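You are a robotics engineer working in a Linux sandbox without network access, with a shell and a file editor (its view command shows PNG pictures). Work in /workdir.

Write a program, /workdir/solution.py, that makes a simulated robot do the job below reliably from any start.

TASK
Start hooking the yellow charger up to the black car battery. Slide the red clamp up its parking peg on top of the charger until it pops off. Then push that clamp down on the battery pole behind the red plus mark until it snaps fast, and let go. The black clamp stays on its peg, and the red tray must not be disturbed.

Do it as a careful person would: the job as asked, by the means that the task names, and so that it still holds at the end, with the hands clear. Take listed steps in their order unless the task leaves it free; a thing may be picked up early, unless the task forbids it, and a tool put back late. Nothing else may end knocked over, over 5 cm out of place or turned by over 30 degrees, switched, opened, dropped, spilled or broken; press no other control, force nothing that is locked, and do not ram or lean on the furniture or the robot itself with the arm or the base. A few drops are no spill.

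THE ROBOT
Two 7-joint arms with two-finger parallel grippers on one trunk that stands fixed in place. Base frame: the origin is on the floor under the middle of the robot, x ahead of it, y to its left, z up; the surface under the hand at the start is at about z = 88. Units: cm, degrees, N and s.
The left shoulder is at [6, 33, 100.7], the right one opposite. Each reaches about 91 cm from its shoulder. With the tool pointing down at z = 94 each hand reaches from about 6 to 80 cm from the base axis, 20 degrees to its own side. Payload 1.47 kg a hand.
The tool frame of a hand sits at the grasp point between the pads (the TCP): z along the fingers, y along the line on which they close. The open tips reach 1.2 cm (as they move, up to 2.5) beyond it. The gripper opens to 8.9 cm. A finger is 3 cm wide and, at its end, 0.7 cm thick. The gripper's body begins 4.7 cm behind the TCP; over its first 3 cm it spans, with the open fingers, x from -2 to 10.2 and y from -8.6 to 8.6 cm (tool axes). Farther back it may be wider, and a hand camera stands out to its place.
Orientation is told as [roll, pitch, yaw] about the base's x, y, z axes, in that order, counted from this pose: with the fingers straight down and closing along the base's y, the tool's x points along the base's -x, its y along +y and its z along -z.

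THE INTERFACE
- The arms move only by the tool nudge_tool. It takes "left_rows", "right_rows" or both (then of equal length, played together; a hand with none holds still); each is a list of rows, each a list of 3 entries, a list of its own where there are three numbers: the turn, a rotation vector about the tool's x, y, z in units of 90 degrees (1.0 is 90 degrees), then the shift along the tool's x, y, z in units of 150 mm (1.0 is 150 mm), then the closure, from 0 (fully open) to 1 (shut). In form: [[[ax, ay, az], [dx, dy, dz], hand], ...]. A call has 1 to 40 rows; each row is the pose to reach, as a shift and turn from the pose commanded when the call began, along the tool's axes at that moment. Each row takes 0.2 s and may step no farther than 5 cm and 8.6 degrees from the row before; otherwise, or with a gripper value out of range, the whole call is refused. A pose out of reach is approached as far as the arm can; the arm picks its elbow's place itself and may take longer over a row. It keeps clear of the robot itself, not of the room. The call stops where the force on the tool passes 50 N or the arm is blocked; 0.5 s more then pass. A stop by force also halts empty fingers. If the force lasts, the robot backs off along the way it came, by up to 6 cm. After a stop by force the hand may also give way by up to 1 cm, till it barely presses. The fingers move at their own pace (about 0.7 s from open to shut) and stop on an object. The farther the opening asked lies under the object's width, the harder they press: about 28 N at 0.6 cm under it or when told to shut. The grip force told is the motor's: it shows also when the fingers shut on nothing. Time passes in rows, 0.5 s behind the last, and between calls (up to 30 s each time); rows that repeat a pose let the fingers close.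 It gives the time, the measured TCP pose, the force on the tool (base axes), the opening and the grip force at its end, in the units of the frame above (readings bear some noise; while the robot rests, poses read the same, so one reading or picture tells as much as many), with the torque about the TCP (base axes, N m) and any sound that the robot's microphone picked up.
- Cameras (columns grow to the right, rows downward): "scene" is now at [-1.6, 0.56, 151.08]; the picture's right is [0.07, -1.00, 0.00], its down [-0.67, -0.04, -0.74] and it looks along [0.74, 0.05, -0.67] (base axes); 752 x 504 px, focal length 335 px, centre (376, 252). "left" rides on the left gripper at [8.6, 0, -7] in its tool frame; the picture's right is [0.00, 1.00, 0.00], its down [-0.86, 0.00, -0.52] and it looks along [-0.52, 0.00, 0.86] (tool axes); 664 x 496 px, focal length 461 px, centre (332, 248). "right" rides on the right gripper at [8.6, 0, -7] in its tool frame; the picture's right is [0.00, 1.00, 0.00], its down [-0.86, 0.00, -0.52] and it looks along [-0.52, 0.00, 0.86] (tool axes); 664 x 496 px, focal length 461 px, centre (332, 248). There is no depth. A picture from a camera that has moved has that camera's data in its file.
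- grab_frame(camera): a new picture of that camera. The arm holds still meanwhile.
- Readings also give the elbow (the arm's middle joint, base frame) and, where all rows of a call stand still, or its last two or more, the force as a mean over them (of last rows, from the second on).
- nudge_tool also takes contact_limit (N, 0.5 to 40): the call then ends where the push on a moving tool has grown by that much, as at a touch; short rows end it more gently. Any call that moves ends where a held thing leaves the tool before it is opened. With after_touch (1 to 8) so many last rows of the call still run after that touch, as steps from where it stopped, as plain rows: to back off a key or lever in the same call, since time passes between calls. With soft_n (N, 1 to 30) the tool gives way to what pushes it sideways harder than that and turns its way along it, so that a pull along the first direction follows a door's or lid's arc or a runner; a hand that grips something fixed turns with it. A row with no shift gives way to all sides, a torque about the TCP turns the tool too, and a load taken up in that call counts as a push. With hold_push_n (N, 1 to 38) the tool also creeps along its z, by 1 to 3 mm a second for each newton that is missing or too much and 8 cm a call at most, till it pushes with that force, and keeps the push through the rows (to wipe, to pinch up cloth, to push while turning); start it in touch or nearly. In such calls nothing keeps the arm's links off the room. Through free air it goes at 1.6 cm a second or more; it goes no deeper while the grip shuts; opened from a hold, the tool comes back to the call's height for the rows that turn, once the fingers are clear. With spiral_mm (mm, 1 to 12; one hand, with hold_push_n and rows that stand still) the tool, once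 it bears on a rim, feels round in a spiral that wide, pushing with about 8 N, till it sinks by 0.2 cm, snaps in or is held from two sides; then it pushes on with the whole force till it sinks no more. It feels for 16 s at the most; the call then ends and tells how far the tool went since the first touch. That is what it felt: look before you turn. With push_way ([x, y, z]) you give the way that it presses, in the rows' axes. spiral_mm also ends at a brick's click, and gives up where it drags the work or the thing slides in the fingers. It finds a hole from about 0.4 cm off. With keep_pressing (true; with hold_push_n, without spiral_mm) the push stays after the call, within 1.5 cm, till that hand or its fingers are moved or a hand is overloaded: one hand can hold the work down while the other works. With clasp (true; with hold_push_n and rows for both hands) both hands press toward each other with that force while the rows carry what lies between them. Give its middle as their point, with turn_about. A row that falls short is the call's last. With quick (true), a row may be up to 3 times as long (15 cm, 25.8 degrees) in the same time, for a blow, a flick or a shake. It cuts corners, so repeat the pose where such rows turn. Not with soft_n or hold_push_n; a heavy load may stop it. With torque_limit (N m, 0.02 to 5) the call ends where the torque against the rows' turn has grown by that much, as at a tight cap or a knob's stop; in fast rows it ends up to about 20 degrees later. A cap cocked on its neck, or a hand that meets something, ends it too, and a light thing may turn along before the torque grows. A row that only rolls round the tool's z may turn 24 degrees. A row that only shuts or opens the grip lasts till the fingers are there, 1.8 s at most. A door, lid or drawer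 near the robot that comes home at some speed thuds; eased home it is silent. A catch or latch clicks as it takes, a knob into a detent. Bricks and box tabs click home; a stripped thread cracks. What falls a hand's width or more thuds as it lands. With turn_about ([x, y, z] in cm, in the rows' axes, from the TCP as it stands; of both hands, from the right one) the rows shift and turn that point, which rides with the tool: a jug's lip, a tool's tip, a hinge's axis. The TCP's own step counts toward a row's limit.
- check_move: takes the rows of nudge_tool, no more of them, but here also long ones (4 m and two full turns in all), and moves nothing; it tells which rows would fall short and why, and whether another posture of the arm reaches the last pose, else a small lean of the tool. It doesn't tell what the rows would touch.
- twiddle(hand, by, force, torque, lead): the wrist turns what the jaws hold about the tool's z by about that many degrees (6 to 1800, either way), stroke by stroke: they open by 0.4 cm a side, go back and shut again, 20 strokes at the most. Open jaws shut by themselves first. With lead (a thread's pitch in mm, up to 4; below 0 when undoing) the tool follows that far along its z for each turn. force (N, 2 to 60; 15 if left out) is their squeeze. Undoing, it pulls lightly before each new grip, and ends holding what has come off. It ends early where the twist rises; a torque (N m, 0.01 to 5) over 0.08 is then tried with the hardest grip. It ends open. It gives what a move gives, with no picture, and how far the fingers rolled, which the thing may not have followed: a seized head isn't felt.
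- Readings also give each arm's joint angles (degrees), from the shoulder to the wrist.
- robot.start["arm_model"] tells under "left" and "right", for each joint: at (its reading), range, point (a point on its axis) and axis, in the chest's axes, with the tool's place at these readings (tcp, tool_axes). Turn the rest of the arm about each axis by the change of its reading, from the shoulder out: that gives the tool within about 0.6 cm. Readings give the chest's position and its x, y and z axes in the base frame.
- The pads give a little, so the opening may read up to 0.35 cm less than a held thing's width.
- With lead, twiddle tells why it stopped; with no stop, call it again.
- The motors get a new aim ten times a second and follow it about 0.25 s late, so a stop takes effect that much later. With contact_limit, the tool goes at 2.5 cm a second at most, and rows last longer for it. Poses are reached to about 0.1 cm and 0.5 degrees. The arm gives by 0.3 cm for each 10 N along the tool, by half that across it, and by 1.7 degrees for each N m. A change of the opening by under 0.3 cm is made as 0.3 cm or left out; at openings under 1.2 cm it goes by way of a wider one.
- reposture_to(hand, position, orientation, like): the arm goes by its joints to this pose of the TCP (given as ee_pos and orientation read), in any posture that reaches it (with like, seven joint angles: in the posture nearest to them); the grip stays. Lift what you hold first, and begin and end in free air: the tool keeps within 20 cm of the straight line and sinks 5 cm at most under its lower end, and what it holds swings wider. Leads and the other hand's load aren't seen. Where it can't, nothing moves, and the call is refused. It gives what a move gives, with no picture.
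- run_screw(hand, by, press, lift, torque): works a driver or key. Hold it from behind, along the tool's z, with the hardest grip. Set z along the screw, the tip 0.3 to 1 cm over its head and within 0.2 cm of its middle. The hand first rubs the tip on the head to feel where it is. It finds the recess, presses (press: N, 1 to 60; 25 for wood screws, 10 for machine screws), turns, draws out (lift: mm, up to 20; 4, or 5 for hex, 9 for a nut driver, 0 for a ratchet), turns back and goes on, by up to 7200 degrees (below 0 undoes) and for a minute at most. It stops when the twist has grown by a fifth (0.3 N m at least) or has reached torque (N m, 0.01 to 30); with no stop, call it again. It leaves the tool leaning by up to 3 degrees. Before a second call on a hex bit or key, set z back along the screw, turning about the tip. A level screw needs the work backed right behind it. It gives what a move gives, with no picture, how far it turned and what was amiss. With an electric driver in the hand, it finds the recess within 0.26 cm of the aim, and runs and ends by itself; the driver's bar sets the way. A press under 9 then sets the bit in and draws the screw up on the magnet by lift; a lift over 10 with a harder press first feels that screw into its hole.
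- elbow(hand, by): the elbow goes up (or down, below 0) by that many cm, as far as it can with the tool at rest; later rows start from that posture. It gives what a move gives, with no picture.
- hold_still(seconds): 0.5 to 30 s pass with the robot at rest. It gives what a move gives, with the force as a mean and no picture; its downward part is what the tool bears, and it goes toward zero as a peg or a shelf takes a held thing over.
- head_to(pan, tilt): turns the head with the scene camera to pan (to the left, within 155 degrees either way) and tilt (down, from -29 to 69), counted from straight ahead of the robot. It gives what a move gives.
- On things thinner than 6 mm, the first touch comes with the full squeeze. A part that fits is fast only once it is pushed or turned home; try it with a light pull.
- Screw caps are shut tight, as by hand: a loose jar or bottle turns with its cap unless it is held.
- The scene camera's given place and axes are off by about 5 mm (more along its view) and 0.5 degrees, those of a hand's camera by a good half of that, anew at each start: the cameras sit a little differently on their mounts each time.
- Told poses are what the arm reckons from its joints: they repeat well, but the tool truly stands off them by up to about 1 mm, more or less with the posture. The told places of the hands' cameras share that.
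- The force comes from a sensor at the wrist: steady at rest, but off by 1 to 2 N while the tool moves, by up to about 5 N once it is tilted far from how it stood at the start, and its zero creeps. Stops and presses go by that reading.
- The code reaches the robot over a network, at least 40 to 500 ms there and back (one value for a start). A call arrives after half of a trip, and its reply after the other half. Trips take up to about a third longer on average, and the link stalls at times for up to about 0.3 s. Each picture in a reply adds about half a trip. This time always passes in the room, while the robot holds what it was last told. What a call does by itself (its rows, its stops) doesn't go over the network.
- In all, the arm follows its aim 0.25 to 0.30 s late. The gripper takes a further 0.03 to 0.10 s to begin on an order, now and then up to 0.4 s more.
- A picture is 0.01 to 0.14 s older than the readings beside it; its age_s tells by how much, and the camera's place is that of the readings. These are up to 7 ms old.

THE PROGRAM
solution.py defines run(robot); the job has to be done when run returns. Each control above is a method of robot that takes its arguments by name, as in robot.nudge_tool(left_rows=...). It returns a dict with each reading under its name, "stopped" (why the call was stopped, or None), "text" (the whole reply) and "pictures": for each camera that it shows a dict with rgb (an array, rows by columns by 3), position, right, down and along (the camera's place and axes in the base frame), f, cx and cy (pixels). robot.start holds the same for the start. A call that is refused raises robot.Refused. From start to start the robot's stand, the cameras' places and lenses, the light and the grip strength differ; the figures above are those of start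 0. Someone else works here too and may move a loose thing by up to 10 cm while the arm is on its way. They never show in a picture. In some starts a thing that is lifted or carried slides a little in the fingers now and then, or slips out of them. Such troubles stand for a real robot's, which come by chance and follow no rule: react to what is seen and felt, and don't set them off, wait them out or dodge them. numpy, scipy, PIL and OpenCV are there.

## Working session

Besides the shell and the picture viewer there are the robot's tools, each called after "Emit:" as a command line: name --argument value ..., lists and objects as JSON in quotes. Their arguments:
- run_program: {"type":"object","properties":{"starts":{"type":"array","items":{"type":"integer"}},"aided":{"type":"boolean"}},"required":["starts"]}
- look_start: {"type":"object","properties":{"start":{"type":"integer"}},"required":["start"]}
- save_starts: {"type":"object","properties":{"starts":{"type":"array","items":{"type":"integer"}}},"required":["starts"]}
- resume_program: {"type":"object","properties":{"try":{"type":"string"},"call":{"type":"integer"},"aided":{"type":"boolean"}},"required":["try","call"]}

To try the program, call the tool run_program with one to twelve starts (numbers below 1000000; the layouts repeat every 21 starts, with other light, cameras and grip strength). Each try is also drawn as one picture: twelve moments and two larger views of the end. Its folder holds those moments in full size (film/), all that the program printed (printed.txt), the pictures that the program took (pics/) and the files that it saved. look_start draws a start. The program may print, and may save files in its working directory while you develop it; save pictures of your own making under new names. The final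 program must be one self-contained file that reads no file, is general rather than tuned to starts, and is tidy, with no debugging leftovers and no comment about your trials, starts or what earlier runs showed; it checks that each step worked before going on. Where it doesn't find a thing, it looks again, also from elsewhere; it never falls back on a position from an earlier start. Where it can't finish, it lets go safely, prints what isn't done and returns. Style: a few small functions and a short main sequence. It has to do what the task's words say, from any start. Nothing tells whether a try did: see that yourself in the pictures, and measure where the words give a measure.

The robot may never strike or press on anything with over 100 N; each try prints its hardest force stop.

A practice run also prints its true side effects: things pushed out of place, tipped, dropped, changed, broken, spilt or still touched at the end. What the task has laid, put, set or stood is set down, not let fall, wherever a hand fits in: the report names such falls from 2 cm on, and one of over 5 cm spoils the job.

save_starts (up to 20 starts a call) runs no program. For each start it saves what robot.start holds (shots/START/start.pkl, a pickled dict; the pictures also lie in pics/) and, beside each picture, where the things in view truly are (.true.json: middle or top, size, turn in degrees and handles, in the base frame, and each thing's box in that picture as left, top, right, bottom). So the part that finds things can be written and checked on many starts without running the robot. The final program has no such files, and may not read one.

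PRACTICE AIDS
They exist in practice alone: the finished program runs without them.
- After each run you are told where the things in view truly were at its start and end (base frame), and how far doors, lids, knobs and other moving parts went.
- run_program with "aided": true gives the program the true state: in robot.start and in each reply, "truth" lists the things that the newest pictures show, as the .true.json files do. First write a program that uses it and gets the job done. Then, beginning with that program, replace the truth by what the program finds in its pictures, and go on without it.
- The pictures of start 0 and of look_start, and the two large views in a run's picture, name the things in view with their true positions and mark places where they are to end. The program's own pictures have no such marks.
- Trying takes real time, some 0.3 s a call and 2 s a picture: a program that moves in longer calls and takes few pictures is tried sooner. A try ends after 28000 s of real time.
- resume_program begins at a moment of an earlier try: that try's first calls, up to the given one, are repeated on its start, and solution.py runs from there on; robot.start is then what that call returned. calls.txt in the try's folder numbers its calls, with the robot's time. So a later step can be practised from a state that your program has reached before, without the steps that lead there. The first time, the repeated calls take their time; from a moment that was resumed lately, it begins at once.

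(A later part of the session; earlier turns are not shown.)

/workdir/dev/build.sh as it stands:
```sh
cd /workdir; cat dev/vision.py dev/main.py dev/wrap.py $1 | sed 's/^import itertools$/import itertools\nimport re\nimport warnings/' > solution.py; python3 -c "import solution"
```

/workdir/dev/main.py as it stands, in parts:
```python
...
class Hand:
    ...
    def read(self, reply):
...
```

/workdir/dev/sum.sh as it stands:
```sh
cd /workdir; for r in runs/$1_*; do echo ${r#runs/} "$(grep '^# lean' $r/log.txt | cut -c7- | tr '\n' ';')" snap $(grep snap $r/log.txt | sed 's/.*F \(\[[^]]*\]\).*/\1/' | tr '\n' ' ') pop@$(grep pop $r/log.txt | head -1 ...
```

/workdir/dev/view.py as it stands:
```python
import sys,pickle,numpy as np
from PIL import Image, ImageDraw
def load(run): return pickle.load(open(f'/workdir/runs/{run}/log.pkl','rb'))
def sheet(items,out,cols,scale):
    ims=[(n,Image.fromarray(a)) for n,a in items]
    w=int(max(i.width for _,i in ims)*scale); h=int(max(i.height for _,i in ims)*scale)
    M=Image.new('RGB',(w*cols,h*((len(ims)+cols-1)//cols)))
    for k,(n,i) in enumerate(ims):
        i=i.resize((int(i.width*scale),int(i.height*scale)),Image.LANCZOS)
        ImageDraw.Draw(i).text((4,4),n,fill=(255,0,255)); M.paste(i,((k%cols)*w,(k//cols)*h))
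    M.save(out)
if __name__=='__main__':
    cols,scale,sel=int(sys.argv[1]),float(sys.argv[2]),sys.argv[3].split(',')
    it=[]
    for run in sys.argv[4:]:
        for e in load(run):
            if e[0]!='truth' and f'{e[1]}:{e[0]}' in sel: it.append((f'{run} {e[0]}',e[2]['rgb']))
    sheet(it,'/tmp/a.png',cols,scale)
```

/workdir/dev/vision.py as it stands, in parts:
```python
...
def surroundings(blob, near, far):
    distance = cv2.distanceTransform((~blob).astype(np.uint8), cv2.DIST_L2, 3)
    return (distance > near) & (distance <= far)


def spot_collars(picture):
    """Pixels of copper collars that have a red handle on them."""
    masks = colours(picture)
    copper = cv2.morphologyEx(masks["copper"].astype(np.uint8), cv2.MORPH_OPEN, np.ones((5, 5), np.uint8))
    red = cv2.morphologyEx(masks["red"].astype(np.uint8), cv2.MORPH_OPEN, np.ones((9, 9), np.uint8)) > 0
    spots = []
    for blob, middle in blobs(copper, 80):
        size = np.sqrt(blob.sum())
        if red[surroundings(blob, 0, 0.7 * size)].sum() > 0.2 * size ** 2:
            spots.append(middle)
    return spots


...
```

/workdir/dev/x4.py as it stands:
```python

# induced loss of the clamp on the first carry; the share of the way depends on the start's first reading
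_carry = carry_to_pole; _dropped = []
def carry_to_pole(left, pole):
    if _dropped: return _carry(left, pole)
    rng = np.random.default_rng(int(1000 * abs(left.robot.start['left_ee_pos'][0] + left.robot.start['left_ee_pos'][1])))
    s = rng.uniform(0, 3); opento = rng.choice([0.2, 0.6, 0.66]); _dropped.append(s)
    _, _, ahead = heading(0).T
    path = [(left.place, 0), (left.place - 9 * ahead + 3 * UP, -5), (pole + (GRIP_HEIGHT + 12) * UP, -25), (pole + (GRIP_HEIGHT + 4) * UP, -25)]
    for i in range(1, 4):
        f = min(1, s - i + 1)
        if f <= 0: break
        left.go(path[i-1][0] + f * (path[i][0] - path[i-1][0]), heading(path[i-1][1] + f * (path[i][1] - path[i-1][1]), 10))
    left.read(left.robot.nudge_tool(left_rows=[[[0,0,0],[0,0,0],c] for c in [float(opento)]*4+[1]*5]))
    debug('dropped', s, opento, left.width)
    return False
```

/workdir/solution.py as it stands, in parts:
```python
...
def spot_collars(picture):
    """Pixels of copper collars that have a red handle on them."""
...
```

```bash
cd /workdir && cat > /tmp/e.py <<'E'
import sys,pickle; sys.path.insert(0,'/workdir')
import numpy as np
from solution import *
np.set_printoptions(precision=2,suppress=True,linewidth=200)
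R=pickle.load(open('/tmp/t9.pkl','rb'))
for r in R:
    if r[0]=='042_start11' or (r[3]=='other' and r[5]>0.2 and (r[8]<1.9 or r[8]>3)): print(r[:4],np.array(r[4:]))
L=pickle.load(open('runs/042_start11/log.pkl','rb'))
for e in L:
    if e[0]=='set_aside': print(spot_collars(e[2]))
E
python3 /tmp/e.py
```

```text
('034_start0', 9, 'survey', 'other') [21.    0.6   0.51  2.01  1.89 18.    2.  ]
('034_start1', 9, 'survey', 'other') [19.85  0.58  0.54  1.6   1.54 20.    0.  ]
('034_start3', 9, 'survey', 'other') [22.2   0.59  0.57  1.94  1.87 16.    2.  ]
('035_start6', 10, 'survey', 'other') [19.72  0.51  0.49  1.55  1.49 18.    2.  ]
('035_start7', 9, 'set_aside', 'other') [10.77  1.45  0.67  8.22  6.96 24.    4.  ]
('035_start7', 9, 'set_aside', 'other') [10.63  1.53  1.12  8.37  7.77 24.    4.  ]
('035_start7', 10, 'survey', 'other') [20.32  0.63  0.57  1.66  1.54 18.    2.  ]
('035_start8', 12, 'survey', 'other') [19.82  0.42  0.4   1.01  0.97 18.    2.  ]
('038_start11', 9, 'set_aside', 'other') [ 9.59  1.1   0.82  5.61  4.97 26.    4.  ]
('038_start14', 11, 'survey', 'other') [18.33  0.36  0.31  0.6   0.51 18.    2.  ]
('039_start11', 11, 'survey', 'other') [19.62  0.59  0.55  1.55  1.5  18.    2.  ]
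('039_start20', 24, 'set_aside', 'other') [25.08  2.89  1.48 10.76  9.   14.    4.  ]
('039_start20', 24, 'set_aside', 'other') [14.    2.44  0.13 11.25  5.4  12.    6.  ]
('039_start20', 24, 'set_aside', 'other') [13.23  1.62  0.72  7.02  5.2  12.    4.  ]
('042_start11', 0, 'survey', 'red') [21.91  0.64  0.58  2.17  2.1  18.    0.  ]
('042_start11', 0, 'survey', 'black') [22.14  0.    0.    0.    0.   18.   99.  ]
('042_start11', 1, 'survey', 'black') [24.17  0.    0.    0.    0.   18.   99.  ]
('042_start11', 1, 'survey', 'red') [24.62  0.7   0.65  2.49  2.36 18.    0.  ]
('042_start11', 9, 'set_aside', 'black') [31.59  0.    0.    0.    0.   18.   99.  ]
('042_start11', 9, 'set_aside', 'other') [12.21  0.11  0.03  1.37  1.15 26.    2.  ]
('042_start11', 9, 'set_aside', 'other') [11.22  1.63  1.33  5.99  5.44 25.    4.  ]
('042_start11', 10, 'survey', 'black') [22.29  0.    0.    0.    0.   18.   99.  ]
('042_start11', 11, 'survey', 'black') [24.06  0.    0.    0.    0.   20.   99.  ]
('042_start11', 13, 'survey', 'black') [26.46  0.    0.    0.    0.   20.   99.  ]
('042_start11', 14, 'survey', 'black') [20.17  0.    0.    0.    0.   18.   99.  ]
('042_start11', 15, 'survey', 'black') [23.22  0.    0.    1.4   1.34 20.   99.  ]
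('042_start11', 17, 'survey', 'black') [21.14  0.    0.    0.    0.   20.   99.  ]
('042_start11', 18, 'survey', 'black') [27.15  0.54  0.49  4.94  4.84 20.    0.  ]
('042_start26', 11, 'survey', 'other') [17.69  0.33  0.27  0.61  0.5  18.    2.  ]
('042_start27', 10, 'survey', 'other') [18.79  0.46  0.39  1.44  1.34 20.    2.  ]
[array([ 17.94, 354.06])]
```

```bash
cd /workdir && python3 - <<'E'
s=open('dev/vision.py').read()
s=s.replace('''        size = np.sqrt(blob.sum())
        if red[surroundings(blob, 0, 0.7 * size)].sum() > 0.2 * size ** 2:
''','''        beside = surroundings(blob, 0, 0.7 * np.sqrt(blob.sum()))
        if 0.2 < red[beside].sum() / blob.sum() < 1:
''')
open('dev/vision.py','w').write(s)
E
sh dev/build.sh dev/x4.py
```

```text
(no output)
```

Emit:
run_program --starts '[11,28,29,30,31,32,33,35,36,37]' --aided true

```text
start 11: the program ran to its end; ended at 213 s after 92 calls; force stops 0; side effects: none; picture: runs/043_start11/film.png
truly, at the start (base frame, cm): plus clamp peg middle [79.6, 17.0, 108.0], turned -90.0 degrees; battery plus pole middle [68.6, -16.0, 106.5], turned -90.0 degrees; minus clamp middle [79.6, 9.0, 113.3], turned -90.0 degrees; parts tray middle [42.6, 37.0, 89.5], turned -86.0 degrees
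truly, at the end (base frame, cm): plus clamp peg middle [79.6, 17.0, 108.0], turned -90.0 degrees; battery plus pole middle [68.6, -16.0, 106.5], turned -90.0 degrees; minus clamp middle [79.6, 9.0, 113.3], turned -90.0 degrees; parts tray middle [42.6, 37.0, 89.5], turned -86.0 degrees; plus lead middle [67.8, -13.4, 109.5]; plus clamp middle [68.6, -16.0, 111.8], turned -114.0 degrees; minus lead middle [82.1, -3.1, 112.9]; load test key middle [67.7, 11.0, 94.2], slid to -0.0 (shut 0.0, open 0.4); charger mode switch middle [68.0, 29.0, 97.5], turned to 0.0 degrees (shut 0.0, open 120.0)
truly, parts that move: charger mode switch turns from 0 (shut) to 120 (open) degrees: 0 at the start, 0 to 0 on the way, 0 at the end; load test key slides from 0 (shut) to 4 (open) mm: -0 at the start, -0 to -0 on the way, -0 at the end; ignition key slides from 0 (shut) to 4 (open) mm: -0 at the start, -0 to -0 on the way, -0 at the end; spark chamber hood turns from 0 (shut) to 88 (open) degrees: -0 at the start, -0 to -0 on the way, -0 at the end; chamber air valve turns from 0 (shut) to 90 (open) degrees: -0 at the start, -0 to -0 on the way, -0 at the end
The red clamp is fast on the plus pole.

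start 28: the program ran to its end; ended at 162 s after 61 calls; force stops 0; side effects: none; picture: runs/043_start28/film.png
truly, at the start (base frame, cm): plus clamp peg middle [84.6, 17.0, 108.0], turned -90.0 degrees; battery plus pole middle [73.6, -16.0, 106.5], turned -90.0 degrees; minus clamp middle [84.6, 9.0, 113.3], turned -90.0 degrees; parts tray middle [47.6, 37.0, 89.5], turned -86.0 degrees
truly, at the end (base frame, cm): plus clamp peg middle [84.6, 17.0, 108.0], turned -90.0 degrees; battery plus pole middle [73.6, -16.0, 106.5], turned -90.0 degrees; minus clamp middle [84.6, 9.0, 113.3], turned -90.0 degrees; parts tray middle [47.6, 37.0, 89.5], turned -86.0 degrees; plus lead middle [76.0, 11.9, 101.5]; load test key middle [72.7, 11.0, 94.2], slid to -0.0 (shut 0.0, open 0.4); minus lead middle [87.1, -3.1, 112.9]; plus clamp middle [71.0, 15.7, 89.9], turned -14.0 degrees; charger mode switch middle [73.0, 29.0, 97.5], turned to 0.0 degrees (shut 0.0, open 120.0); spark plug box middle [82.4, 22.5, 151.5], turned -91.0 degrees
truly, parts that move: charger mode switch turns from 0 (shut) to 120 (open) degrees: 0 at the start, 0 to 0 on the way, 0 at the end; load test key slides from 0 (shut) to 4 (open) mm: -0 at the start, -0 to -0 on the way, -0 at the end; ignition key slides from 0 (shut) to 4 (open) mm: -0 at the start, -0 to -0 on the way, -0 at the end; chamber air valve turns from 0 (shut) to 90 (open) degrees: -0 at the start, -0 to -0 on the way, -0 at the end
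Not done: the red clamp has fallen

start 29: the program ran to its end; ended at 204 s after 92 calls; force stops 0; side effects: none; picture: runs/043_start29/film.png
truly, at the start (base frame, cm): plus clamp peg middle [79.6, 17.0, 108.0], turned -90.0 degrees; battery plus pole middle [68.6, -16.0, 106.5], turned -90.0 degrees; minus clamp middle [79.6, 9.0, 113.3], turned -90.0 degrees; parts tray middle [42.6, 37.0, 89.5], turned -86.0 degrees
truly, at the end (base frame, cm): plus clamp peg middle [79.6, 17.0, 108.0], turned -90.0 degrees; battery plus pole middle [68.6, -16.0, 106.5], turned -90.0 degrees; minus clamp middle [79.6, 9.0, 113.3], turned -90.0 degrees; parts tray middle [42.6, 37.0, 89.5], turned -86.0 degrees; plus lead middle [67.5, -13.3, 109.5]; plus clamp middle [68.6, -16.0, 111.8], turned -114.0 degrees; minus lead middle [82.1, -3.1, 112.9]; load test key middle [67.7, 11.0, 94.2], slid to -0.0 (shut 0.0, open 0.4); charger mode switch middle [68.0, 29.0, 97.5], turned to 0.0 degrees (shut 0.0, open 120.0)
truly, parts that move: charger mode switch turns from 0 (shut) to 120 (open) degrees: 0 at the start, 0 to 0 on the way, 0 at the end; load test key slides from 0 (shut) to 4 (open) mm: -0 at the start, -0 to -0 on the way, -0 at the end; ignition key slides from 0 (shut) to 4 (open) mm: -0 at the start, -0 to -0 on the way, -0 at the end; spark chamber hood turns from 0 (shut) to 88 (open) degrees: -0 at the start, -0 to -0 on the way, -0 at the end; chamber air valve turns from 0 (shut) to 90 (open) degrees: -0 at the start, -0 to -0 on the way, -0 at the end
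The red clamp is fast on the plus pole.

start 30: the program ran to its end; ended at 168 s after 79 calls; force stops 0; side effects: none; picture: runs/043_start30/film.png
truly, at the start (base frame, cm): plus clamp peg middle [79.6, 12.0, 108.0], turned -90.0 degrees; battery plus pole middle [68.6, -21.0, 106.5], turned -90.0 degrees; minus clamp middle [79.6, 4.0, 113.3], turned -90.0 degrees; parts tray middle [42.6, 32.0, 89.5], turned -86.0 degrees; chamber air valve middle [59.0, 60.4, 101.8], turned to -0.0 degrees (shut 0.0, open 90.0)
truly, at the end (base frame, cm): plus clamp peg middle [79.6, 12.0, 108.0], turned -90.0 degrees; battery plus pole middle [68.6, -21.0, 106.5], turned -90.0 degrees; minus clamp middle [79.6, 4.0, 113.3], turned -90.0 degrees; parts tray middle [42.6, 32.0, 89.5], turned -86.0 degrees; plus lead middle [67.9, -18.7, 109.3]; plus clamp middle [68.6, -21.0, 111.8], turned -112.0 degrees; minus lead middle [82.1, -8.1, 112.9]; charger mode switch middle [68.0, 24.0, 97.5], turned to 0.0 degrees (shut 0.0, open 120.0); spray can middle [80.9, -42.3, 157.7], turned -86.0 degrees; spray can middle [80.9, -50.6, 157.7], turned -93.0 degrees; spray can middle [80.3, -33.4, 157.7], turned -90.0 degrees
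truly, parts that move: chamber air valve turns from 0 (shut) to 90 (open) degrees: -0 at the start, -0 to -0 on the way, -0 at the end; charger mode switch turns from 0 (shut) to 120 (open) degrees: 0 at the start, 0 to 0 on the way, 0 at the end; load test key slides from 0 (shut) to 4 (open) mm: -0 at the start, -0 to -0 on the way, -0 at the end; ignition key slides from 0 (shut) to 4 (open) mm: -0 at the start, -0 to -0 on the way, -0 at the end; spark chamber hood turns from 0 (shut) to 88 (open) degrees: -0 at the start, -0 to -0 on the way, -0 at the end
The red clamp is fast on the plus pole.

start 31: the program ran to its end; ended at 175 s after 83 calls; force stops 0; side effects: none; picture: runs/043_start31/film.png
truly, at the start (base frame, cm): plus clamp peg middle [84.6, 17.0, 108.0], turned -90.0 degrees; battery plus pole middle [73.6, -16.0, 106.5], turned -90.0 degrees; minus clamp middle [84.6, 9.0, 113.3], turned -90.0 degrees; parts tray middle [47.6, 37.0, 89.5], turned -86.0 degrees
truly, at the end (base frame, cm): plus clamp peg middle [84.6, 17.0, 108.0], turned -90.0 degrees; battery plus pole middle [73.6, -16.0, 106.5], turned -90.0 degrees; minus clamp middle [84.6, 9.0, 113.3], turned -90.0 degrees; parts tray middle [47.6, 37.0, 89.5], turned -86.0 degrees; plus lead middle [72.8, -13.4, 109.4]; plus clamp middle [73.6, -16.0, 111.8], turned -114.0 degrees; minus lead middle [87.1, -3.1, 112.9]; load test key middle [72.7, 11.0, 94.2], slid to -0.0 (shut 0.0, open 0.4); charger mode switch middle [73.0, 29.0, 97.5], turned to 0.0 degrees (shut 0.0, open 120.0)
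truly, parts that move: charger mode switch turns from 0 (shut) to 120 (open) degrees: 0 at the start, 0 to 0 on the way, 0 at the end; load test key slides from 0 (shut) to 4 (open) mm: -0 at the start, -0 to -0 on the way, -0 at the end; ignition key slides from 0 (shut) to 4 (open) mm: -0 at the start, -0 to -0 on the way, -0 at the end; spark chamber hood turns from 0 (shut) to 88 (open) degrees: -0 at the start, -0 to -0 on the way, -0 at the end; chamber air valve turns from 0 (shut) to 90 (open) degrees: -0 at the start, -0 to -0 on the way, -0 at the end
The red clamp is fast on the plus pole.

start 32: the program ran to its end; ended at 197 s after 88 calls; force stops 0; side effects: none; picture: runs/043_start32/film.png
truly, at the start (base frame, cm): plus clamp peg middle [79.6, 17.0, 108.0], turned -90.0 degrees; battery plus pole middle [68.6, -16.0, 106.5], turned -90.0 degrees; minus clamp middle [79.6, 9.0, 113.3], turned -90.0 degrees; parts tray middle [42.6, 37.0, 89.5], turned -86.0 degrees
truly, at the end (base frame, cm): plus clamp peg middle [79.6, 17.0, 108.0], turned -90.0 degrees; battery plus pole middle [68.6, -16.0, 106.5], turned -90.0 degrees; minus clamp middle [79.6, 9.0, 113.3], turned -90.0 degrees; parts tray middle [42.6, 37.0, 89.5], turned -86.0 degrees; plus lead middle [67.9, -13.5, 109.2]; plus clamp middle [68.6, -16.0, 111.8], turned -115.0 degrees; minus lead middle [82.1, -3.1, 112.9]; charger mode switch middle [68.0, 29.0, 97.5], turned to 0.0 degrees (shut 0.0, open 120.0); spray can middle [80.9, -37.3, 157.7], turned -86.0 degrees; spray can middle [80.9, -45.6, 157.7], turned -93.0 degrees; spray can middle [80.3, -28.4, 157.7], turned -90.0 degrees
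truly, parts that move: charger mode switch turns from 0 (shut) to 120 (open) degrees: 0 at the start, 0 to 0 on the way, 0 at the end; load test key slides from 0 (shut) to 4 (open) mm: -0 at the start, -0 to -0 on the way, -0 at the end; ignition key slides from 0 (shut) to 4 (open) mm: -0 at the start, -0 to -0 on the way, -0 at the end; chamber air valve turns from 0 (shut) to 90 (open) degrees: -0 at the start, -0 to -0 on the way, -0 at the end; spark chamber hood turns from 0 (shut) to 88 (open) degrees: -0 at the start, -0 to -0 on the way, -0 at the end
The red clamp is fast on the plus pole.

start 33: the program ran to its end; ended at 254 s after 130 calls; force stops 0; side effects: none; picture: runs/043_start33/film.png
truly, at the start (base frame, cm): battery plus pole middle [73.6, -16.0, 106.5], turned -90.0 degrees; minus clamp middle [84.6, 9.0, 113.3], turned -90.0 degrees; parts tray middle [47.6, 37.0, 89.5], turned -86.0 degrees
truly, at the end (base frame, cm): plus clamp peg middle [84.6, 17.0, 108.0], turned -90.0 degrees; battery plus pole middle [73.6, -16.0, 106.5], turned -90.0 degrees; minus clamp middle [84.6, 9.0, 113.3], turned -90.0 degrees; parts tray middle [47.6, 37.0, 89.5], turned -86.0 degrees; plus lead middle [72.9, -13.3, 109.1]; plus clamp middle [73.6, -16.0, 111.8], turned -115.0 degrees; minus lead middle [87.1, -3.1, 112.9]; charger mode switch middle [73.0, 29.0, 97.5], turned to 0.0 degrees (shut 0.0, open 120.0); spray can middle [85.9, -45.6, 157.7], turned -93.0 degrees; spray can middle [85.9, -37.3, 157.7], turned -86.0 degrees; spray can middle [85.3, -28.4, 157.7], turned -90.0 degrees
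truly, parts that move: charger mode switch turns from 0 (shut) to 120 (open) degrees: 0 at the start, 0 to 0 on the way, 0 at the end; load test key slides from 0 (shut) to 4 (open) mm: -0 at the start, -0 to -0 on the way, -0 at the end; ignition key slides from 0 (shut) to 4 (open) mm: -0 at the start, -0 to -0 on the way, -0 at the end; chamber air valve turns from 0 (shut) to 90 (open) degrees: -0 at the start, -0 to -0 on the way, -0 at the end
The red clamp is fast on the plus pole.

start 35: the program ran to its end; ended at 167 s after 82 calls; force stops 0; side effects: none; picture: runs/043_start35/film.png
truly, at the start (base frame, cm): plus clamp peg middle [84.6, 17.0, 108.0], turned -90.0 degrees; battery plus pole middle [73.6, -16.0, 106.5], turned -90.0 degrees; minus clamp middle [84.6, 9.0, 113.3], turned -90.0 degrees; parts tray middle [47.6, 37.0, 89.5], turned -86.0 degrees
truly, at the end (base frame, cm): plus clamp peg middle [84.6, 17.0, 108.0], turned -90.0 degrees; battery plus pole middle [73.6, -16.0, 106.5], turned -90.0 degrees; minus clamp middle [84.6, 9.0, 113.3], turned -90.0 degrees; parts tray middle [47.6, 37.0, 89.5], turned -86.0 degrees; plus lead middle [72.9, -13.6, 109.3]; plus clamp middle [73.6, -16.0, 111.8], turned -113.0 degrees; minus lead middle [87.1, -3.1, 112.9]; charger mode switch middle [73.0, 29.0, 97.5], turned to 0.0 degrees (shut 0.0, open 120.0)
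truly, parts that move: charger mode switch turns from 0 (shut) to 120 (open) degrees: 0 at the start, 0 to 0 on the way, 0 at the end; load test key slides from 0 (shut) to 4 (open) mm: -0 at the start, -0 to -0 on the way, -0 at the end; ignition key slides from 0 (shut) to 4 (open) mm: -0 at the start, -0 to -0 on the way, -0 at the end; chamber air valve turns from 0 (shut) to 90 (open) degrees: -0 at the start, -0 to -0 on the way, -0 at the end; spark chamber hood turns from 0 (shut) to 88 (open) degrees: -0 at the start, -0 to -0 on the way, -0 at the end
The red clamp is fast on the plus pole.

start 36: the program ran to its end; ended at 196 s after 83 calls; force stops 0; side effects: none; picture: runs/043_start36/film.png
truly, at the start (base frame, cm): battery plus pole middle [68.6, -16.0, 106.5], turned -90.0 degrees; minus clamp middle [79.6, 9.0, 113.3], turned -90.0 degrees; parts tray middle [42.6, 37.0, 89.5], turned -86.0 degrees
truly, at the end (base frame, cm): plus clamp peg middle [79.6, 17.0, 108.0], turned -90.0 degrees; battery plus pole middle [68.6, -16.0, 106.5], turned -90.0 degrees; minus clamp middle [79.6, 9.0, 113.3], turned -90.0 degrees; parts tray middle [42.6, 37.0, 89.5], turned -86.0 degrees; plus lead middle [67.9, -13.6, 109.3]; plus clamp middle [68.6, -16.0, 111.8], turned -115.0 degrees; minus lead middle [82.1, -3.1, 112.9]; charger mode switch middle [68.0, 29.0, 97.5], turned to 0.0 degrees (shut 0.0, open 120.0); spray can middle [80.3, -28.4, 157.7], turned -90.0 degrees
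truly, parts that move: charger mode switch turns from 0 (shut) to 120 (open) degrees: 0 at the start, 0 to 0 on the way, 0 at the end; load test key slides from 0 (shut) to 4 (open) mm: -0 at the start, -0 to -0 on the way, -0 at the end; ignition key slides from 0 (shut) to 4 (open) mm: -0 at the start, -0 to -0 on the way, -0 at the end; chamber air valve turns from 0 (shut) to 90 (open) degrees: -0 at the start, -0 to -0 on the way, -0 at the end; spark chamber hood turns from 0 (shut) to 88 (open) degrees: -0 at the start, -0 to -0 on the way, -0 at the end
The red clamp is fast on the plus pole.

start 37: the program ran to its end; ended at 176 s after 83 calls; force stops 0; side effects: none; picture: runs/043_start37/film.png
truly, at the start (base frame, cm): plus clamp peg middle [84.6, 17.0, 108.0], turned -90.0 degrees; battery plus pole middle [73.6, -16.0, 106.5], turned -90.0 degrees; minus clamp middle [84.6, 9.0, 113.3], turned -90.0 degrees; parts tray middle [47.6, 37.0, 89.5], turned -86.0 degrees
truly, at the end (base frame, cm): plus clamp peg middle [84.6, 17.0, 108.0], turned -90.0 degrees; battery plus pole middle [73.6, -16.0, 106.5], turned -90.0 degrees; minus clamp middle [84.6, 9.0, 113.3], turned -90.0 degrees; parts tray middle [47.6, 37.0, 89.5], turned -86.0 degrees; plus lead middle [72.7, -13.4, 109.5]; plus clamp middle [73.6, -16.0, 111.8], turned -115.0 degrees; minus lead middle [87.1, -3.1, 112.9]; load test key middle [72.7, 11.0, 94.2], slid to -0.0 (shut 0.0, open 0.4); charger mode switch middle [73.0, 29.0, 97.5], turned to 0.0 degrees (shut 0.0, open 120.0); spray can middle [85.9, -37.3, 157.7], turned -86.0 degrees; spray can middle [85.9, -45.6, 157.7], turned -93.0 degrees; spray can middle [85.3, -28.4, 157.7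], turned -90.0 degrees
truly, parts that move: charger mode switch turns from 0 (shut) to 120 (open) degrees: 0 at the start, 0 to 0 on the way, 0 at the end; load test key slides from 0 (shut) to 4 (open) mm: -0 at the start, -0 to -0 on the way, -0 at the end; ignition key slides from 0 (shut) to 4 (open) mm: -0 at the start, -0 to -0 on the way, -0 at the end; chamber air valve turns from 0 (shut) to 90 (open) degrees: -0 at the start, -0 to -0 on the way, -0 at the end; spark chamber hood turns from 0 (shut) to 88 (open) degrees: -0 at the start, -0 to -0 on the way, -0 at the end
The red clamp is fast on the plus pole.
```

```bash
cd /workdir && grep -l leant runs/043*/log.txt; grep -h REFUSED runs/043*/log.txt; sh dev/sum.sh 043; grep '^# dropped' runs/043*/log.txt; cut -c1-200 runs/043_start33/log.txt | sed -n '/^# lean/,$p'| cut -c1-200 | grep -v '^[0-9]* press_home.*[0-9]\] $' 
```

```text
043_start11  0.34 [-4.48  0.   -0.33] -0.75; snap [-0.6, 1.7, 28.1] pop@118.3 rel [-1.1, 3.1, 0.8] stands 0.4 [0.5  0.   0.04]
043_start28  snap pop@118.73 rel 
043_start29  0.32 [-4.97  0.    0.3 ] 5.5; 0.34 [-4.98  0.   -0.1 ] 0.75; snap [2.5, 0.5, 17.5] pop@118.29 rel [1.4, 3.8, 2.6] stands 0.41 [ 0.26 -0.    0.02]
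043_start30  0.3 [-4.18 -0.   -0.24] 0.75; snap [0.8, -4.8, 21.8] pop@118.59 rel [-3.9, 1.5, 2.9] stands 0.39 [0.42 0.   0.02]
043_start31  0.29 [-4.28 -0.   -0.23] 0.75; snap [3.3, -1.8, 17.9] pop@118.28 rel [-0.9, 2.8, 0.0] stands 0.4 [0.56 0.   0.02]
043_start32  0.27 [-4.56  0.   -0.34] -0.75; snap [-0.3, 0.7, 29.0] pop@118.16 rel [-2.2, 2.2, 1.5] stands 0.41 [0.46 0.   0.  ]
043_start33  0.22 [-4.74  0.   -0.3 ] 0.0; 0.27 [-4.21  0.   -0.61] -3.25; 0.29 [-4.2  0.  -0.4] 0.0; 0.26 [-4.03 -0.   -0.31] 1.5; 0.24 [-4.73  0.   -0.21] 2.25; 0.28 [-4.23 -0.   -0.48] -0.75; snap [-2.6, 0.3, 2.1] pop@118.39 rel [-2.6, 0.3, 2.1] stands 0.39 [0.   0.   0.04]
043_start35  0.27 [-4.78 -0.   -0.19] -0.75; snap [2.7, -2.1, 17.4] pop@117.98 rel [2.6, -2.0, 0.7] stands 0.41 [0.38 0.   0.04]
043_start36  0.24 [-4.62  0.   -0.23] -1.5; snap [-2.1, 0.2, 1.5] pop@118.17 rel [-2.1, 0.2, 1.5] stands 0.41 [ 0.3  -0.    0.08]
043_start37  0.35 [-4.46  0.   -0.08] 0.0; snap [2.6, -1.0, 30.1] pop@118.69 rel [-2.6, 3.1, 1.7] stands 0.4 [ 0.46 -0.    0.04]
runs/043_start11/log.txt:# dropped 0.73 0.2 0.61
runs/043_start28/log.txt:# dropped 1.73 0.6 0.0
runs/043_start29/log.txt:# dropped 0.32 0.66 0.61
runs/043_start30/log.txt:# dropped 0.24 0.6 0.0
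runs/043_start31/log.txt:# dropped 2.69 0.66 0.55
runs/043_start32/log.txt:# dropped 2.66 0.2 0.0
runs/043_start33/log.txt:# dropped 2.37 0.2 0.0
runs/043_start35/log.txt:# dropped 2.56 0.2 0.0
runs/043_start36/log.txt:# dropped 2.67 0.6 0.0
runs/043_start37/log.txt:# dropped 1.78 0.66 2.57
# lean 0.22 [-4.74  0.   -0.3 ] 0.0
64 push_on_pole l 144.6 [73.87, -16.05, 114.0] F [0.0, -0.1, -0.8] w 2.81 [-25.1, 10.0, -0.0] T [-0.02, -0.06, 0.04] q [61, 50, -34, 65, 46, -9, -18] 
65 push_on_pole l 146.3 [73.75, -16.08, 113.2] F [-0.5, -0.5, 1.8] w 2.81 [-25.1, 9.9, -0.1] T [-0.05, -0.01, 0.04] q [60, 50, -32, 66, 45, -11, -18] 
66 push_on_pole l 148.8 [73.68, -16.07, 112.69] F [-0.4, -0.6, 2.7] w 2.81 [-25.2, 9.6, -0.3] T [-0.05, -0.01, 0.02] q [59, 50, -30, 67, 45, -12, -19] ["stopped in row 9 (left hand): the force on the 
# touch [ 0.64  0.09 -0.11]
77 press_home l 164.2 [73.71, -16.05, 111.95] F [-0.2, -0.1, 3.2] w 2.55 [-25.2, 9.3, -0.5] T [-0.05, 0.01, -0.02] q [58, 50, -27, 67, 43, -14, -19] ['stopped in row 3 (left hand): the arm was blocked
78 push_on_pole l 166.2 [73.69, -16.13, 115.75] F [-0.1, 0.2, -1.2] w 2.55 [-25.3, 9.3, -0.4] T [-0.04, -0.09, 0.01] q [61, 50, -36, 65, 45, -8, -16] 
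# lean 0.27 [-4.21  0.   -0.61] -3.25
80 straighten l 169.1 [73.93, -16.02, 115.48] F [0.1, 0.0, -1.1] w 2.55 [-25.1, 6.0, -0.3] T [-0.03, -0.08, 0.01] q [58, 50, -29, 64, 44, -14, -18] 
# lean 0.29 [-4.2  0.  -0.4] 0.0
82 push_on_pole l 172.4 [73.76, -16.42, 113.55] F [-0.2, 0.1, -0.8] w 2.55 [-25.2, 6.1, -0.4] T [-0.02, -0.04, 0.02] q [57, 51, -27, 65, 43, -17, -18] 
83 push_on_pole l 174.0 [73.75, -16.35, 112.6] F [-0.4, -0.2, 0.9] w 2.55 [-25.2, 6.1, -0.4] T [-0.02, 0.0, 0.02] q [56, 51, -25, 66, 41, -18, -18] 
84 push_on_pole l 177.2 [73.7, -16.29, 111.4] F [-0.5, -0.4, 0.5] w 2.55 [-25.1, 6.1, -0.3] T [-0.02, -0.02, 0.02] q [55, 51, -22, 67, 40, -20, -18] ["stopped in row 12 (left hand): the force on the t
# touch [-0.11 -0.02 -0.1 ]
94 press_home l 191.4 [73.64, -16.25, 111.27] F [-1.3, -0.4, 1.7] w 2.55 [-25.3, 5.1, -0.5] T [-0.02, -0.01, 0.02] q [54, 51, -21, 67, 38, -22, -17] ['stopped in row 7 (left hand): the arm was blocked
95 push_on_pole l 193.1 [73.7, -16.26, 115.14] F [-0.1, 0.0, -1.2] w 2.55 [-25.2, 5.1, -0.5] T [-0.03, -0.08, 0.04] q [57, 50, -27, 65, 42, -16, -18] 
# lean 0.26 [-4.03 -0.   -0.31] 1.5
97 push_on_pole l 196.1 [73.92, -15.8, 113.38] F [-0.1, -0.2, -0.8] w 2.55 [-25.2, 5.0, -0.5] T [-0.03, -0.06, 0.05] q [54, 50, -22, 67, 39, -20, -17] 
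98 push_on_pole l 197.8 [74.01, -15.81, 112.39] F [-0.1, 0.2, -0.5] w 2.55 [-25.2, 5.1, -0.5] T [-0.03, -0.05, -0.01] q [54, 51, -21, 67, 38, -21, -17] 
99 push_on_pole l 200.9 [73.94, -15.76, 111.27] F [-0.1, -0.2, 0.8] w 2.55 [-25.2, 4.8, -0.5] T [-0.02, -0.04, 0.01] q [53, 51, -19, 68, 36, -23, -16] ["stopped in row 12 (left hand): the force on the
# touch [-0.07 -0.   -0.02]
108 press_home l 213.1 [73.94, -15.69, 111.26] F [-0.3, -0.1, 1.2] w 2.55 [-25.1, 4.3, -0.6] T [-0.02, -0.02, 0.0] q [52, 51, -19, 68, 36, -24, -16] ['stopped in row 3 (left hand): the arm was blocked
109 push_on_pole l 214.8 [73.92, -15.68, 115.2] F [0.0, 0.3, -1.0] w 2.55 [-25.2, 4.2, -0.6] T [-0.03, -0.07, -0.02] q [55, 50, -24, 65, 40, -18, -17] 
# lean 0.24 [-4.73  0.   -0.21] 2.25
111 straighten l 217.7 [73.95, -16.13, 116.02] F [0.0, 0.4, -0.8] w 2.55 [-25.1, 6.7, -0.6] T [-0.02, -0.04, -0.02] q [59, 50, -32, 64, 44, -12, -17] 
# lean 0.28 [-4.23 -0.   -0.48] -0.75
113 push_on_pole l 221.0 [74.3, -16.19, 113.6] F [-0.1, 0.2, -0.8] w 2.55 [-25.1, 6.7, -0.7] T [-0.03, -0.06, 0.0] q [57, 52, -28, 64, 42, -15, -17] 
114 push_on_pole l 222.7 [74.25, -16.24, 112.54] F [-0.2, 0.3, -0.4] w 2.55 [-25.1, 6.7, -0.7] T [-0.01, 0.0, -0.01] q [56, 52, -26, 65, 41, -17, -17] 
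115 push_on_pole l 225.7 [74.21, -16.21, 111.41] F [-0.2, -0.1, 1.2] w 2.55 [-25.1, 6.4, -0.6] T [0.01, -0.02, 0.01] q [55, 52, -23, 66, 40, -19, -17] ["stopped in row 12 (left hand): the force on the
# touch [-0.13 -0.01 -0.05]
124 press_home l 237.7 [73.95, -16.14, 111.27] F [-2.6, 0.3, 2.1] w 2.55 [-25.3, 6.1, -0.2] T [0.16, -0.05, 0.07] q [54, 51, -22, 67, 38, -20, -17] ['heard: snap', 'stopped in row 3 (left hand): the a
125 let_go l 239.8 [74.08, -16.16, 111.2] F [0.0, 0.5, -0.2] w 5.15 [-25.3, 6.1, -0.5] T [-0.02, -0.04, -0.03] q [54, 52, -22, 66, 38, -20, -17] 
126 let_go l 242.3 [69.05, -13.83, 111.49] F [0.2, -0.2, -0.3] w 5.15 [-25.2, 10.0, -0.1] T [-0.03, -0.06, 0.03] q [59, 38, -20, 86, 38, -24, -20] 
127 let_go l 245.4 [70.97, -4.8, 115.51] F [0.1, -0.1, -0.2] w 5.15 [-25.0, 10.0, -0.0] T [-0.01, -0.03, 0.02] q [41, 25, -7, 98, 20, -24, -13] 
128 let_go l 251.3 [60.06, 0.25, 118.5] F [0.2, 0.1, -0.4] w 5.15 [-25.1, 10.0, -0.0] T [-0.03, -0.05, -0.03] q [48, 2, -8, 123, 30, -29, -24] 
# stands 0.39 [0.   0.   0.04]
130 hook_up r 253.6 [61.49, -41.64, 122.41] F [-0.3, 0.3, -0.3] w 8.89 [65.1, 0.1, -0.2] T [0.04, 0.01, -0.06] q [-32, 15, -4, 92, 87, 101, -108] 
```

```bash
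cd /workdir && cut -c1-330 runs/043_start33/log.txt | sed -n '/^# lean/,$p'| grep -E 'press_home|touch' | sed 's/ T \[.*\] q \[[^]]*\]//' | cut -c1-170; for s in 36 37 32; do echo == $s; grep press_home runs/043_start$s/log.txt | sed 's/ T \[.*\] q \[[^]]*\]//' | cut -c1-170; done;  echo == 27; grep press_home runs/042_start27/log.txt | sed 's/ T \[.*\] q \[[^]]*\]//' | cut -c1-170; python3 dev/view.py 4 0.7 right:straighten 043_start33
```

```text
# touch [ 0.64  0.09 -0.11]
67 press_home l 150.3 [73.67, -16.15, 112.55] F [0.0, -0.8, 5.1] w 2.81 [-24.9, 9.7, -0.3] 
68 press_home l 151.6 [73.72, -16.0, 112.49] F [0.0, -1.7, 7.6] w 2.76 [-25.2, 9.5, -0.2] 
69 press_home l 152.8 [73.78, -15.83, 112.38] F [2.4, 0.8, 10.1] w 2.73 [-25.2, 9.3, -0.4] 
70 press_home l 154.1 [73.77, -15.95, 112.35] F [3.0, 0.1, 12.4] w 2.68 [-25.1, 9.1, -0.3] 
71 press_home l 156.0 [73.74, -16.08, 112.08] F [3.8, 0.4, 13.9] w 2.55 [-25.0, 9.6, -0.1] 
72 press_home l 157.3 [73.65, -15.94, 112.02] F [2.6, 1.5, 16.4] w 2.55 [-25.3, 9.3, -0.3] 
73 press_home l 158.6 [73.61, -16.05, 111.98] F [1.9, 2.1, 20.0] w 2.55 [-25.1, 9.6, -0.4] 
74 press_home l 159.8 [73.57, -16.17, 111.89] F [2.4, 2.0, 22.3] w 2.55 [-25.5, 9.2, -0.1] 
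75 press_home l 161.1 [73.71, -16.1, 111.87] F [1.5, 0.1, 24.5] w 2.55 [-25.2, 9.5, -0.4] 
76 press_home l 162.4 [73.63, -16.11, 111.76] F [3.7, -1.4, 28.4] w 2.55 [-25.2, 9.0, -0.4] 
77 press_home l 164.2 [73.71, -16.05, 111.95] F [-0.2, -0.1, 3.2] w 2.55 [-25.2, 9.3, -0.5] ['stopped in row 3 (left hand): the arm was blocked; the commanded pose is now
# touch [-0.11 -0.02 -0.1 ]
85 press_home l 178.4 [73.71, -16.27, 111.42] F [-0.4, -0.7, 4.0] w 2.55 [-25.1, 5.8, -0.4] 
86 press_home l 179.7 [73.72, -16.29, 111.41] F [-0.6, -0.2, 7.0] w 2.55 [-25.1, 6.0, -0.4] 
87 press_home l 181.0 [73.69, -16.29, 111.26] F [-0.6, -0.4, 8.5] w 2.55 [-25.1, 5.9, -0.4] 
88 press_home l 182.4 [73.66, -16.27, 111.27] F [0.2, -1.0, 12.6] w 2.55 [-25.1, 5.5, -0.4] 
89 press_home l 183.7 [73.7, -16.28, 111.26] F [-0.5, -1.5, 15.8] w 2.55 [-25.1, 6.1, -0.5] 
90 press_home l 185.0 [73.68, -16.3, 111.26] F [1.8, -2.3, 19.0] w 2.55 [-25.1, 5.9, -0.2] 
91 press_home l 186.2 [73.67, -16.29, 111.26] F [-0.1, -2.1, 22.2] w 2.55 [-25.1, 5.7, -0.3] 
92 press_home l 187.5 [73.67, -16.27, 111.27] F [1.1, -2.5, 25.4] w 2.55 [-25.1, 5.6, -0.4] 
93 press_home l 188.8 [73.7, -16.29, 111.26] F [1.7, -3.1, 28.6] w 2.55 [-25.2, 6.1, -0.4] 
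94 press_home l 191.4 [73.64, -16.25, 111.27] F [-1.3, -0.4, 1.7] w 2.55 [-25.3, 5.1, -0.5] ['stopped in row 7 (left hand): the arm was blocked; the commanded pose is now
# touch [-0.07 -0.   -0.02]
100 press_home l 202.4 [73.99, -15.72, 111.27] F [0.9, -1.0, 4.0] w 2.55 [-25.2, 5.0, -0.6] 
101 press_home l 203.7 [73.96, -15.72, 111.28] F [-1.1, 0.5, 7.3] w 2.55 [-25.2, 4.5, -0.4] 
102 press_home l 204.9 [73.95, -15.71, 111.28] F [0.0, 0.1, 10.5] w 2.55 [-25.2, 4.4, -0.6] 
103 press_home l 206.2 [73.95, -15.72, 111.28] F [0.8, 0.6, 13.6] w 2.55 [-25.1, 4.4, -0.4] 
104 press_home l 207.5 [73.96, -15.69, 111.26] F [1.0, 0.6, 16.9] w 2.55 [-25.0, 4.5, -0.6] 
105 press_home l 208.8 [73.96, -15.7, 111.26] F [3.7, -0.4, 20.0] w 2.55 [-25.3, 4.5, -0.6] 
106 press_home l 210.1 [73.97, -15.72, 111.25] F [3.0, 0.4, 23.6] w 2.55 [-25.2, 4.9, -0.5] 
107 press_home l 211.4 [73.96, -15.7, 111.26] F [4.3, 0.4, 26.3] w 2.55 [-25.2, 4.6, -0.6] 
108 press_home l 213.1 [73.94, -15.69, 111.26] F [-0.3, -0.1, 1.2] w 2.55 [-25.1, 4.3, -0.6] ['stopped in row 3 (left hand): the arm was blocked; the commanded pose is no
# touch [-0.13 -0.01 -0.05]
116 press_home l 226.9 [74.22, -16.28, 111.27] F [-0.7, 0.5, 2.6] w 2.55 [-25.1, 6.3, -0.6] 
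117 press_home l 228.2 [74.19, -16.26, 111.27] F [-0.2, -0.8, 6.3] w 2.55 [-25.2, 6.0, -0.7] 
118 press_home l 229.5 [74.18, -16.24, 111.28] F [2.3, -2.9, 10.3] w 2.55 [-25.3, 5.7, -0.8] 
119 press_home l 230.8 [74.17, -16.23, 111.27] F [2.4, -3.8, 13.1] w 2.55 [-25.1, 6.1, -0.7] 
120 press_home l 232.1 [74.19, -16.23, 111.26] F [1.2, -3.5, 16.1] w 2.55 [-25.0, 6.5, -0.6] 
121 press_home l 233.4 [74.18, -16.19, 111.25] F [2.0, -4.0, 19.2] w 2.55 [-25.0, 6.3, -0.6] 
122 press_home l 234.6 [74.16, -16.18, 111.25] F [2.7, -4.5, 22.4] w 2.55 [-25.0, 6.0, -0.6] 
123 press_home l 235.9 [74.16, -16.18, 111.25] F [1.9, -3.5, 25.5] w 2.55 [-25.2, 6.1, -0.6] 
124 press_home l 237.7 [73.95, -16.14, 111.27] F [-2.6, 0.3, 2.1] w 2.55 [-25.3, 6.1, -0.2] ['heard: snap', 'stopped in row 3 (left hand): the arm was blocked; the comman
== 36
69 press_home l 165.6 [69.04, -16.21, 111.77] F [-0.5, 0.7, 4.2] w 2.72 [-25.0, 9.9, -0.3] 
70 press_home l 167.1 [69.0, -16.17, 111.77] F [0.1, 0.1, 8.0] w 2.72 [-25.1, 9.6, -0.5] 
71 press_home l 168.6 [69.03, -16.19, 111.76] F [-0.8, 0.7, 11.4] w 2.72 [-25.0, 9.9, -0.4] 
72 press_home l 170.1 [69.04, -16.19, 111.76] F [-1.9, 0.5, 14.9] w 2.72 [-25.0, 9.9, -0.4] 
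73 press_home l 171.6 [69.02, -16.18, 111.75] F [0.4, -1.1, 18.3] w 2.72 [-25.1, 9.8, -0.3] 
74 press_home l 173.1 [69.02, -16.18, 111.75] F [-1.7, 0.0, 21.8] w 2.72 [-25.1, 9.7, -0.3] 
75 press_home l 174.6 [69.04, -16.17, 111.74] F [-1.4, -0.6, 24.9] w 2.72 [-24.8, 10.0, -0.5] 
76 press_home l 176.1 [69.02, -16.19, 111.66] F [0.2, -1.0, 27.6] w 2.6 [-25.1, 9.8, -0.3] 
77 press_home l 178.9 [68.96, -16.22, 111.35] F [-2.1, 0.2, 1.5] w 2.56 [-25.1, 8.9, -0.2] ['heard: snap', 'stopped in row 7 (left hand): the arm was blocked; the command
== 37
64 press_home l 141.8 [73.59, -15.91, 112.49] F [-1.3, 1.2, 5.5] w 2.57 [-25.2, 10.0, -0.1] 
65 press_home l 143.2 [73.58, -15.89, 112.49] F [-0.3, 0.6, 8.7] w 2.57 [-25.2, 10.0, -0.1] 
66 press_home l 144.5 [73.58, -15.9, 112.49] F [-1.3, 1.9, 11.9] w 2.57 [-25.1, 9.8, -0.1] 
67 press_home l 145.8 [73.6, -15.93, 112.48] F [-2.1, 1.5, 14.8] w 2.57 [-25.1, 10.2, 0.1] 
68 press_home l 147.1 [73.58, -15.9, 112.48] F [-1.9, 1.4, 18.3] w 2.57 [-25.2, 9.9, 0.1] 
69 press_home l 148.5 [73.58, -15.87, 112.47] F [0.7, 0.3, 21.4] w 2.57 [-24.8, 9.9, -0.3] 
70 press_home l 149.8 [73.59, -15.9, 112.47] F [0.1, 1.3, 24.1] w 2.57 [-25.3, 10.1, 0.0] 
71 press_home l 151.1 [73.57, -15.88, 112.46] F [1.9, 0.1, 27.6] w 2.57 [-24.9, 9.9, -0.1] 
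72 press_home l 152.5 [73.63, -15.93, 112.36] F [2.6, -1.0, 30.1] w 2.57 [-25.2, 10.0, -0.1] ['heard: snap']
73 press_home l 154.4 [73.64, -15.94, 112.35] F [-4.8, 3.9, 16.1] w 2.57 [-25.0, 10.7, 0.1] 
74 press_home l 156.0 [73.65, -15.95, 112.35] F [-6.0, 4.9, 10.0] w 2.57 [-25.1, 11.5, 0.1] 
75 press_home l 157.3 [73.65, -15.95, 112.35] F [-4.4, 4.5, 6.3] w 2.57 [-25.0, 11.7, 0.1] 
76 press_home l 158.5 [73.64, -15.94, 112.35] F [-2.3, 1.9, 5.0] w 2.57 [-25.0, 11.1, 0.0] 
77 press_home l 159.7 [73.64, -15.94, 112.34] F [-2.6, 3.1, 1.7] w 2.57 [-25.1, 10.6, -0.0] 
== 32
69 press_home l 160.2 [69.04, -16.29, 111.91] F [0.0, 1.2, 4.4] w 2.76 [-24.9, 9.6, -0.2] 
70 press_home l 161.7 [69.02, -16.25, 111.89] F [0.6, -0.5, 8.1] w 2.76 [-25.4, 9.4, -0.3] 
71 press_home l 163.1 [69.01, -16.28, 111.9] F [0.3, 0.5, 11.2] w 2.76 [-25.0, 9.5, -0.1] 
72 press_home l 164.6 [69.04, -16.28, 111.89] F [0.9, 0.6, 14.7] w 2.76 [-24.9, 9.7, -0.2] 
73 press_home l 166.1 [69.03, -16.27, 111.89] F [0.7, 0.3, 18.0] w 2.76 [-24.9, 9.5, -0.3] 
74 press_home l 167.6 [69.03, -16.25, 111.88] F [0.9, -0.4, 21.4] w 2.76 [-24.9, 9.7, -0.3] 
75 press_home l 169.0 [68.98, -16.2, 111.89] F [0.6, -0.5, 25.0] w 2.76 [-24.9, 9.4, -0.4] 
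76 press_home l 170.5 [69.09, -16.22, 111.67] F [0.5, -0.4, 26.1] w 2.61 [-25.1, 9.9, -0.3] 
77 press_home l 172.0 [69.05, -16.24, 111.56] F [-0.3, 0.7, 29.0] w 2.55 [-24.9, 9.5, 0.1] ['heard: snap']
78 press_home l 174.2 [69.04, -16.25, 111.52] F [-3.7, 4.5, 12.8] w 2.55 [-25.1, 10.9, 0.3] 
79 press_home l 175.7 [69.05, -16.25, 111.52] F [-2.5, 2.7, 7.4] w 2.55 [-25.1, 11.2, 0.2] 
80 press_home l 177.1 [69.04, -16.24, 111.52] F [-1.9, 1.9, 5.2] w 2.55 [-24.9, 10.8, 0.1] 
81 press_home l 178.4 [69.04, -16.24, 111.52] F [-1.9, 2.3, 3.1] w 2.55 [-24.8, 10.3, -0.2] 
82 press_home l 179.7 [69.04, -16.24, 111.51] F [-2.2, 2.2, 1.5] w 2.55 [-25.1, 10.0, -0.2] 
== 27
65 press_home l 136.5 [68.79, -21.05, 112.21] F [1.3, 0.2, 5.2] w 2.59 [-25.2, 9.8, -0.3] 
66 press_home l 137.8 [68.79, -21.07, 112.21] F [0.5, 1.2, 8.4] w 2.59 [-25.2, 9.6, -0.3] 
67 press_home l 139.2 [68.79, -21.06, 112.2] F [2.2, -0.5, 11.9] w 2.59 [-25.3, 9.7, -0.3] 
68 press_home l 140.4 [68.8, -21.05, 112.2] F [0.5, 0.2, 14.8] w 2.59 [-24.8, 9.8, -0.3] 
69 press_home l 141.7 [68.78, -21.04, 112.2] F [2.7, -0.3, 18.2] w 2.59 [-25.4, 9.6, -0.3] 
70 press_home l 143.0 [68.78, -21.05, 112.19] F [1.2, -0.4, 22.1] w 2.59 [-25.0, 9.6, -0.1] 
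71 press_home l 144.2 [68.8, -21.04, 112.17] F [1.4, -0.5, 25.2] w 2.56 [-25.3, 9.7, -0.4] 
72 press_home l 145.5 [68.8, -21.05, 112.16] F [1.9, -0.9, 28.5] w 2.56 [-25.4, 9.6, -0.2] 
73 press_home l 148.1 [68.74, -21.04, 111.4] F [-1.2, 1.4, 1.0] w 2.56 [-25.3, 9.6, -0.2] ['heard: snap', 'stopped in row 7 (left hand): the arm was blocked; the commande
```

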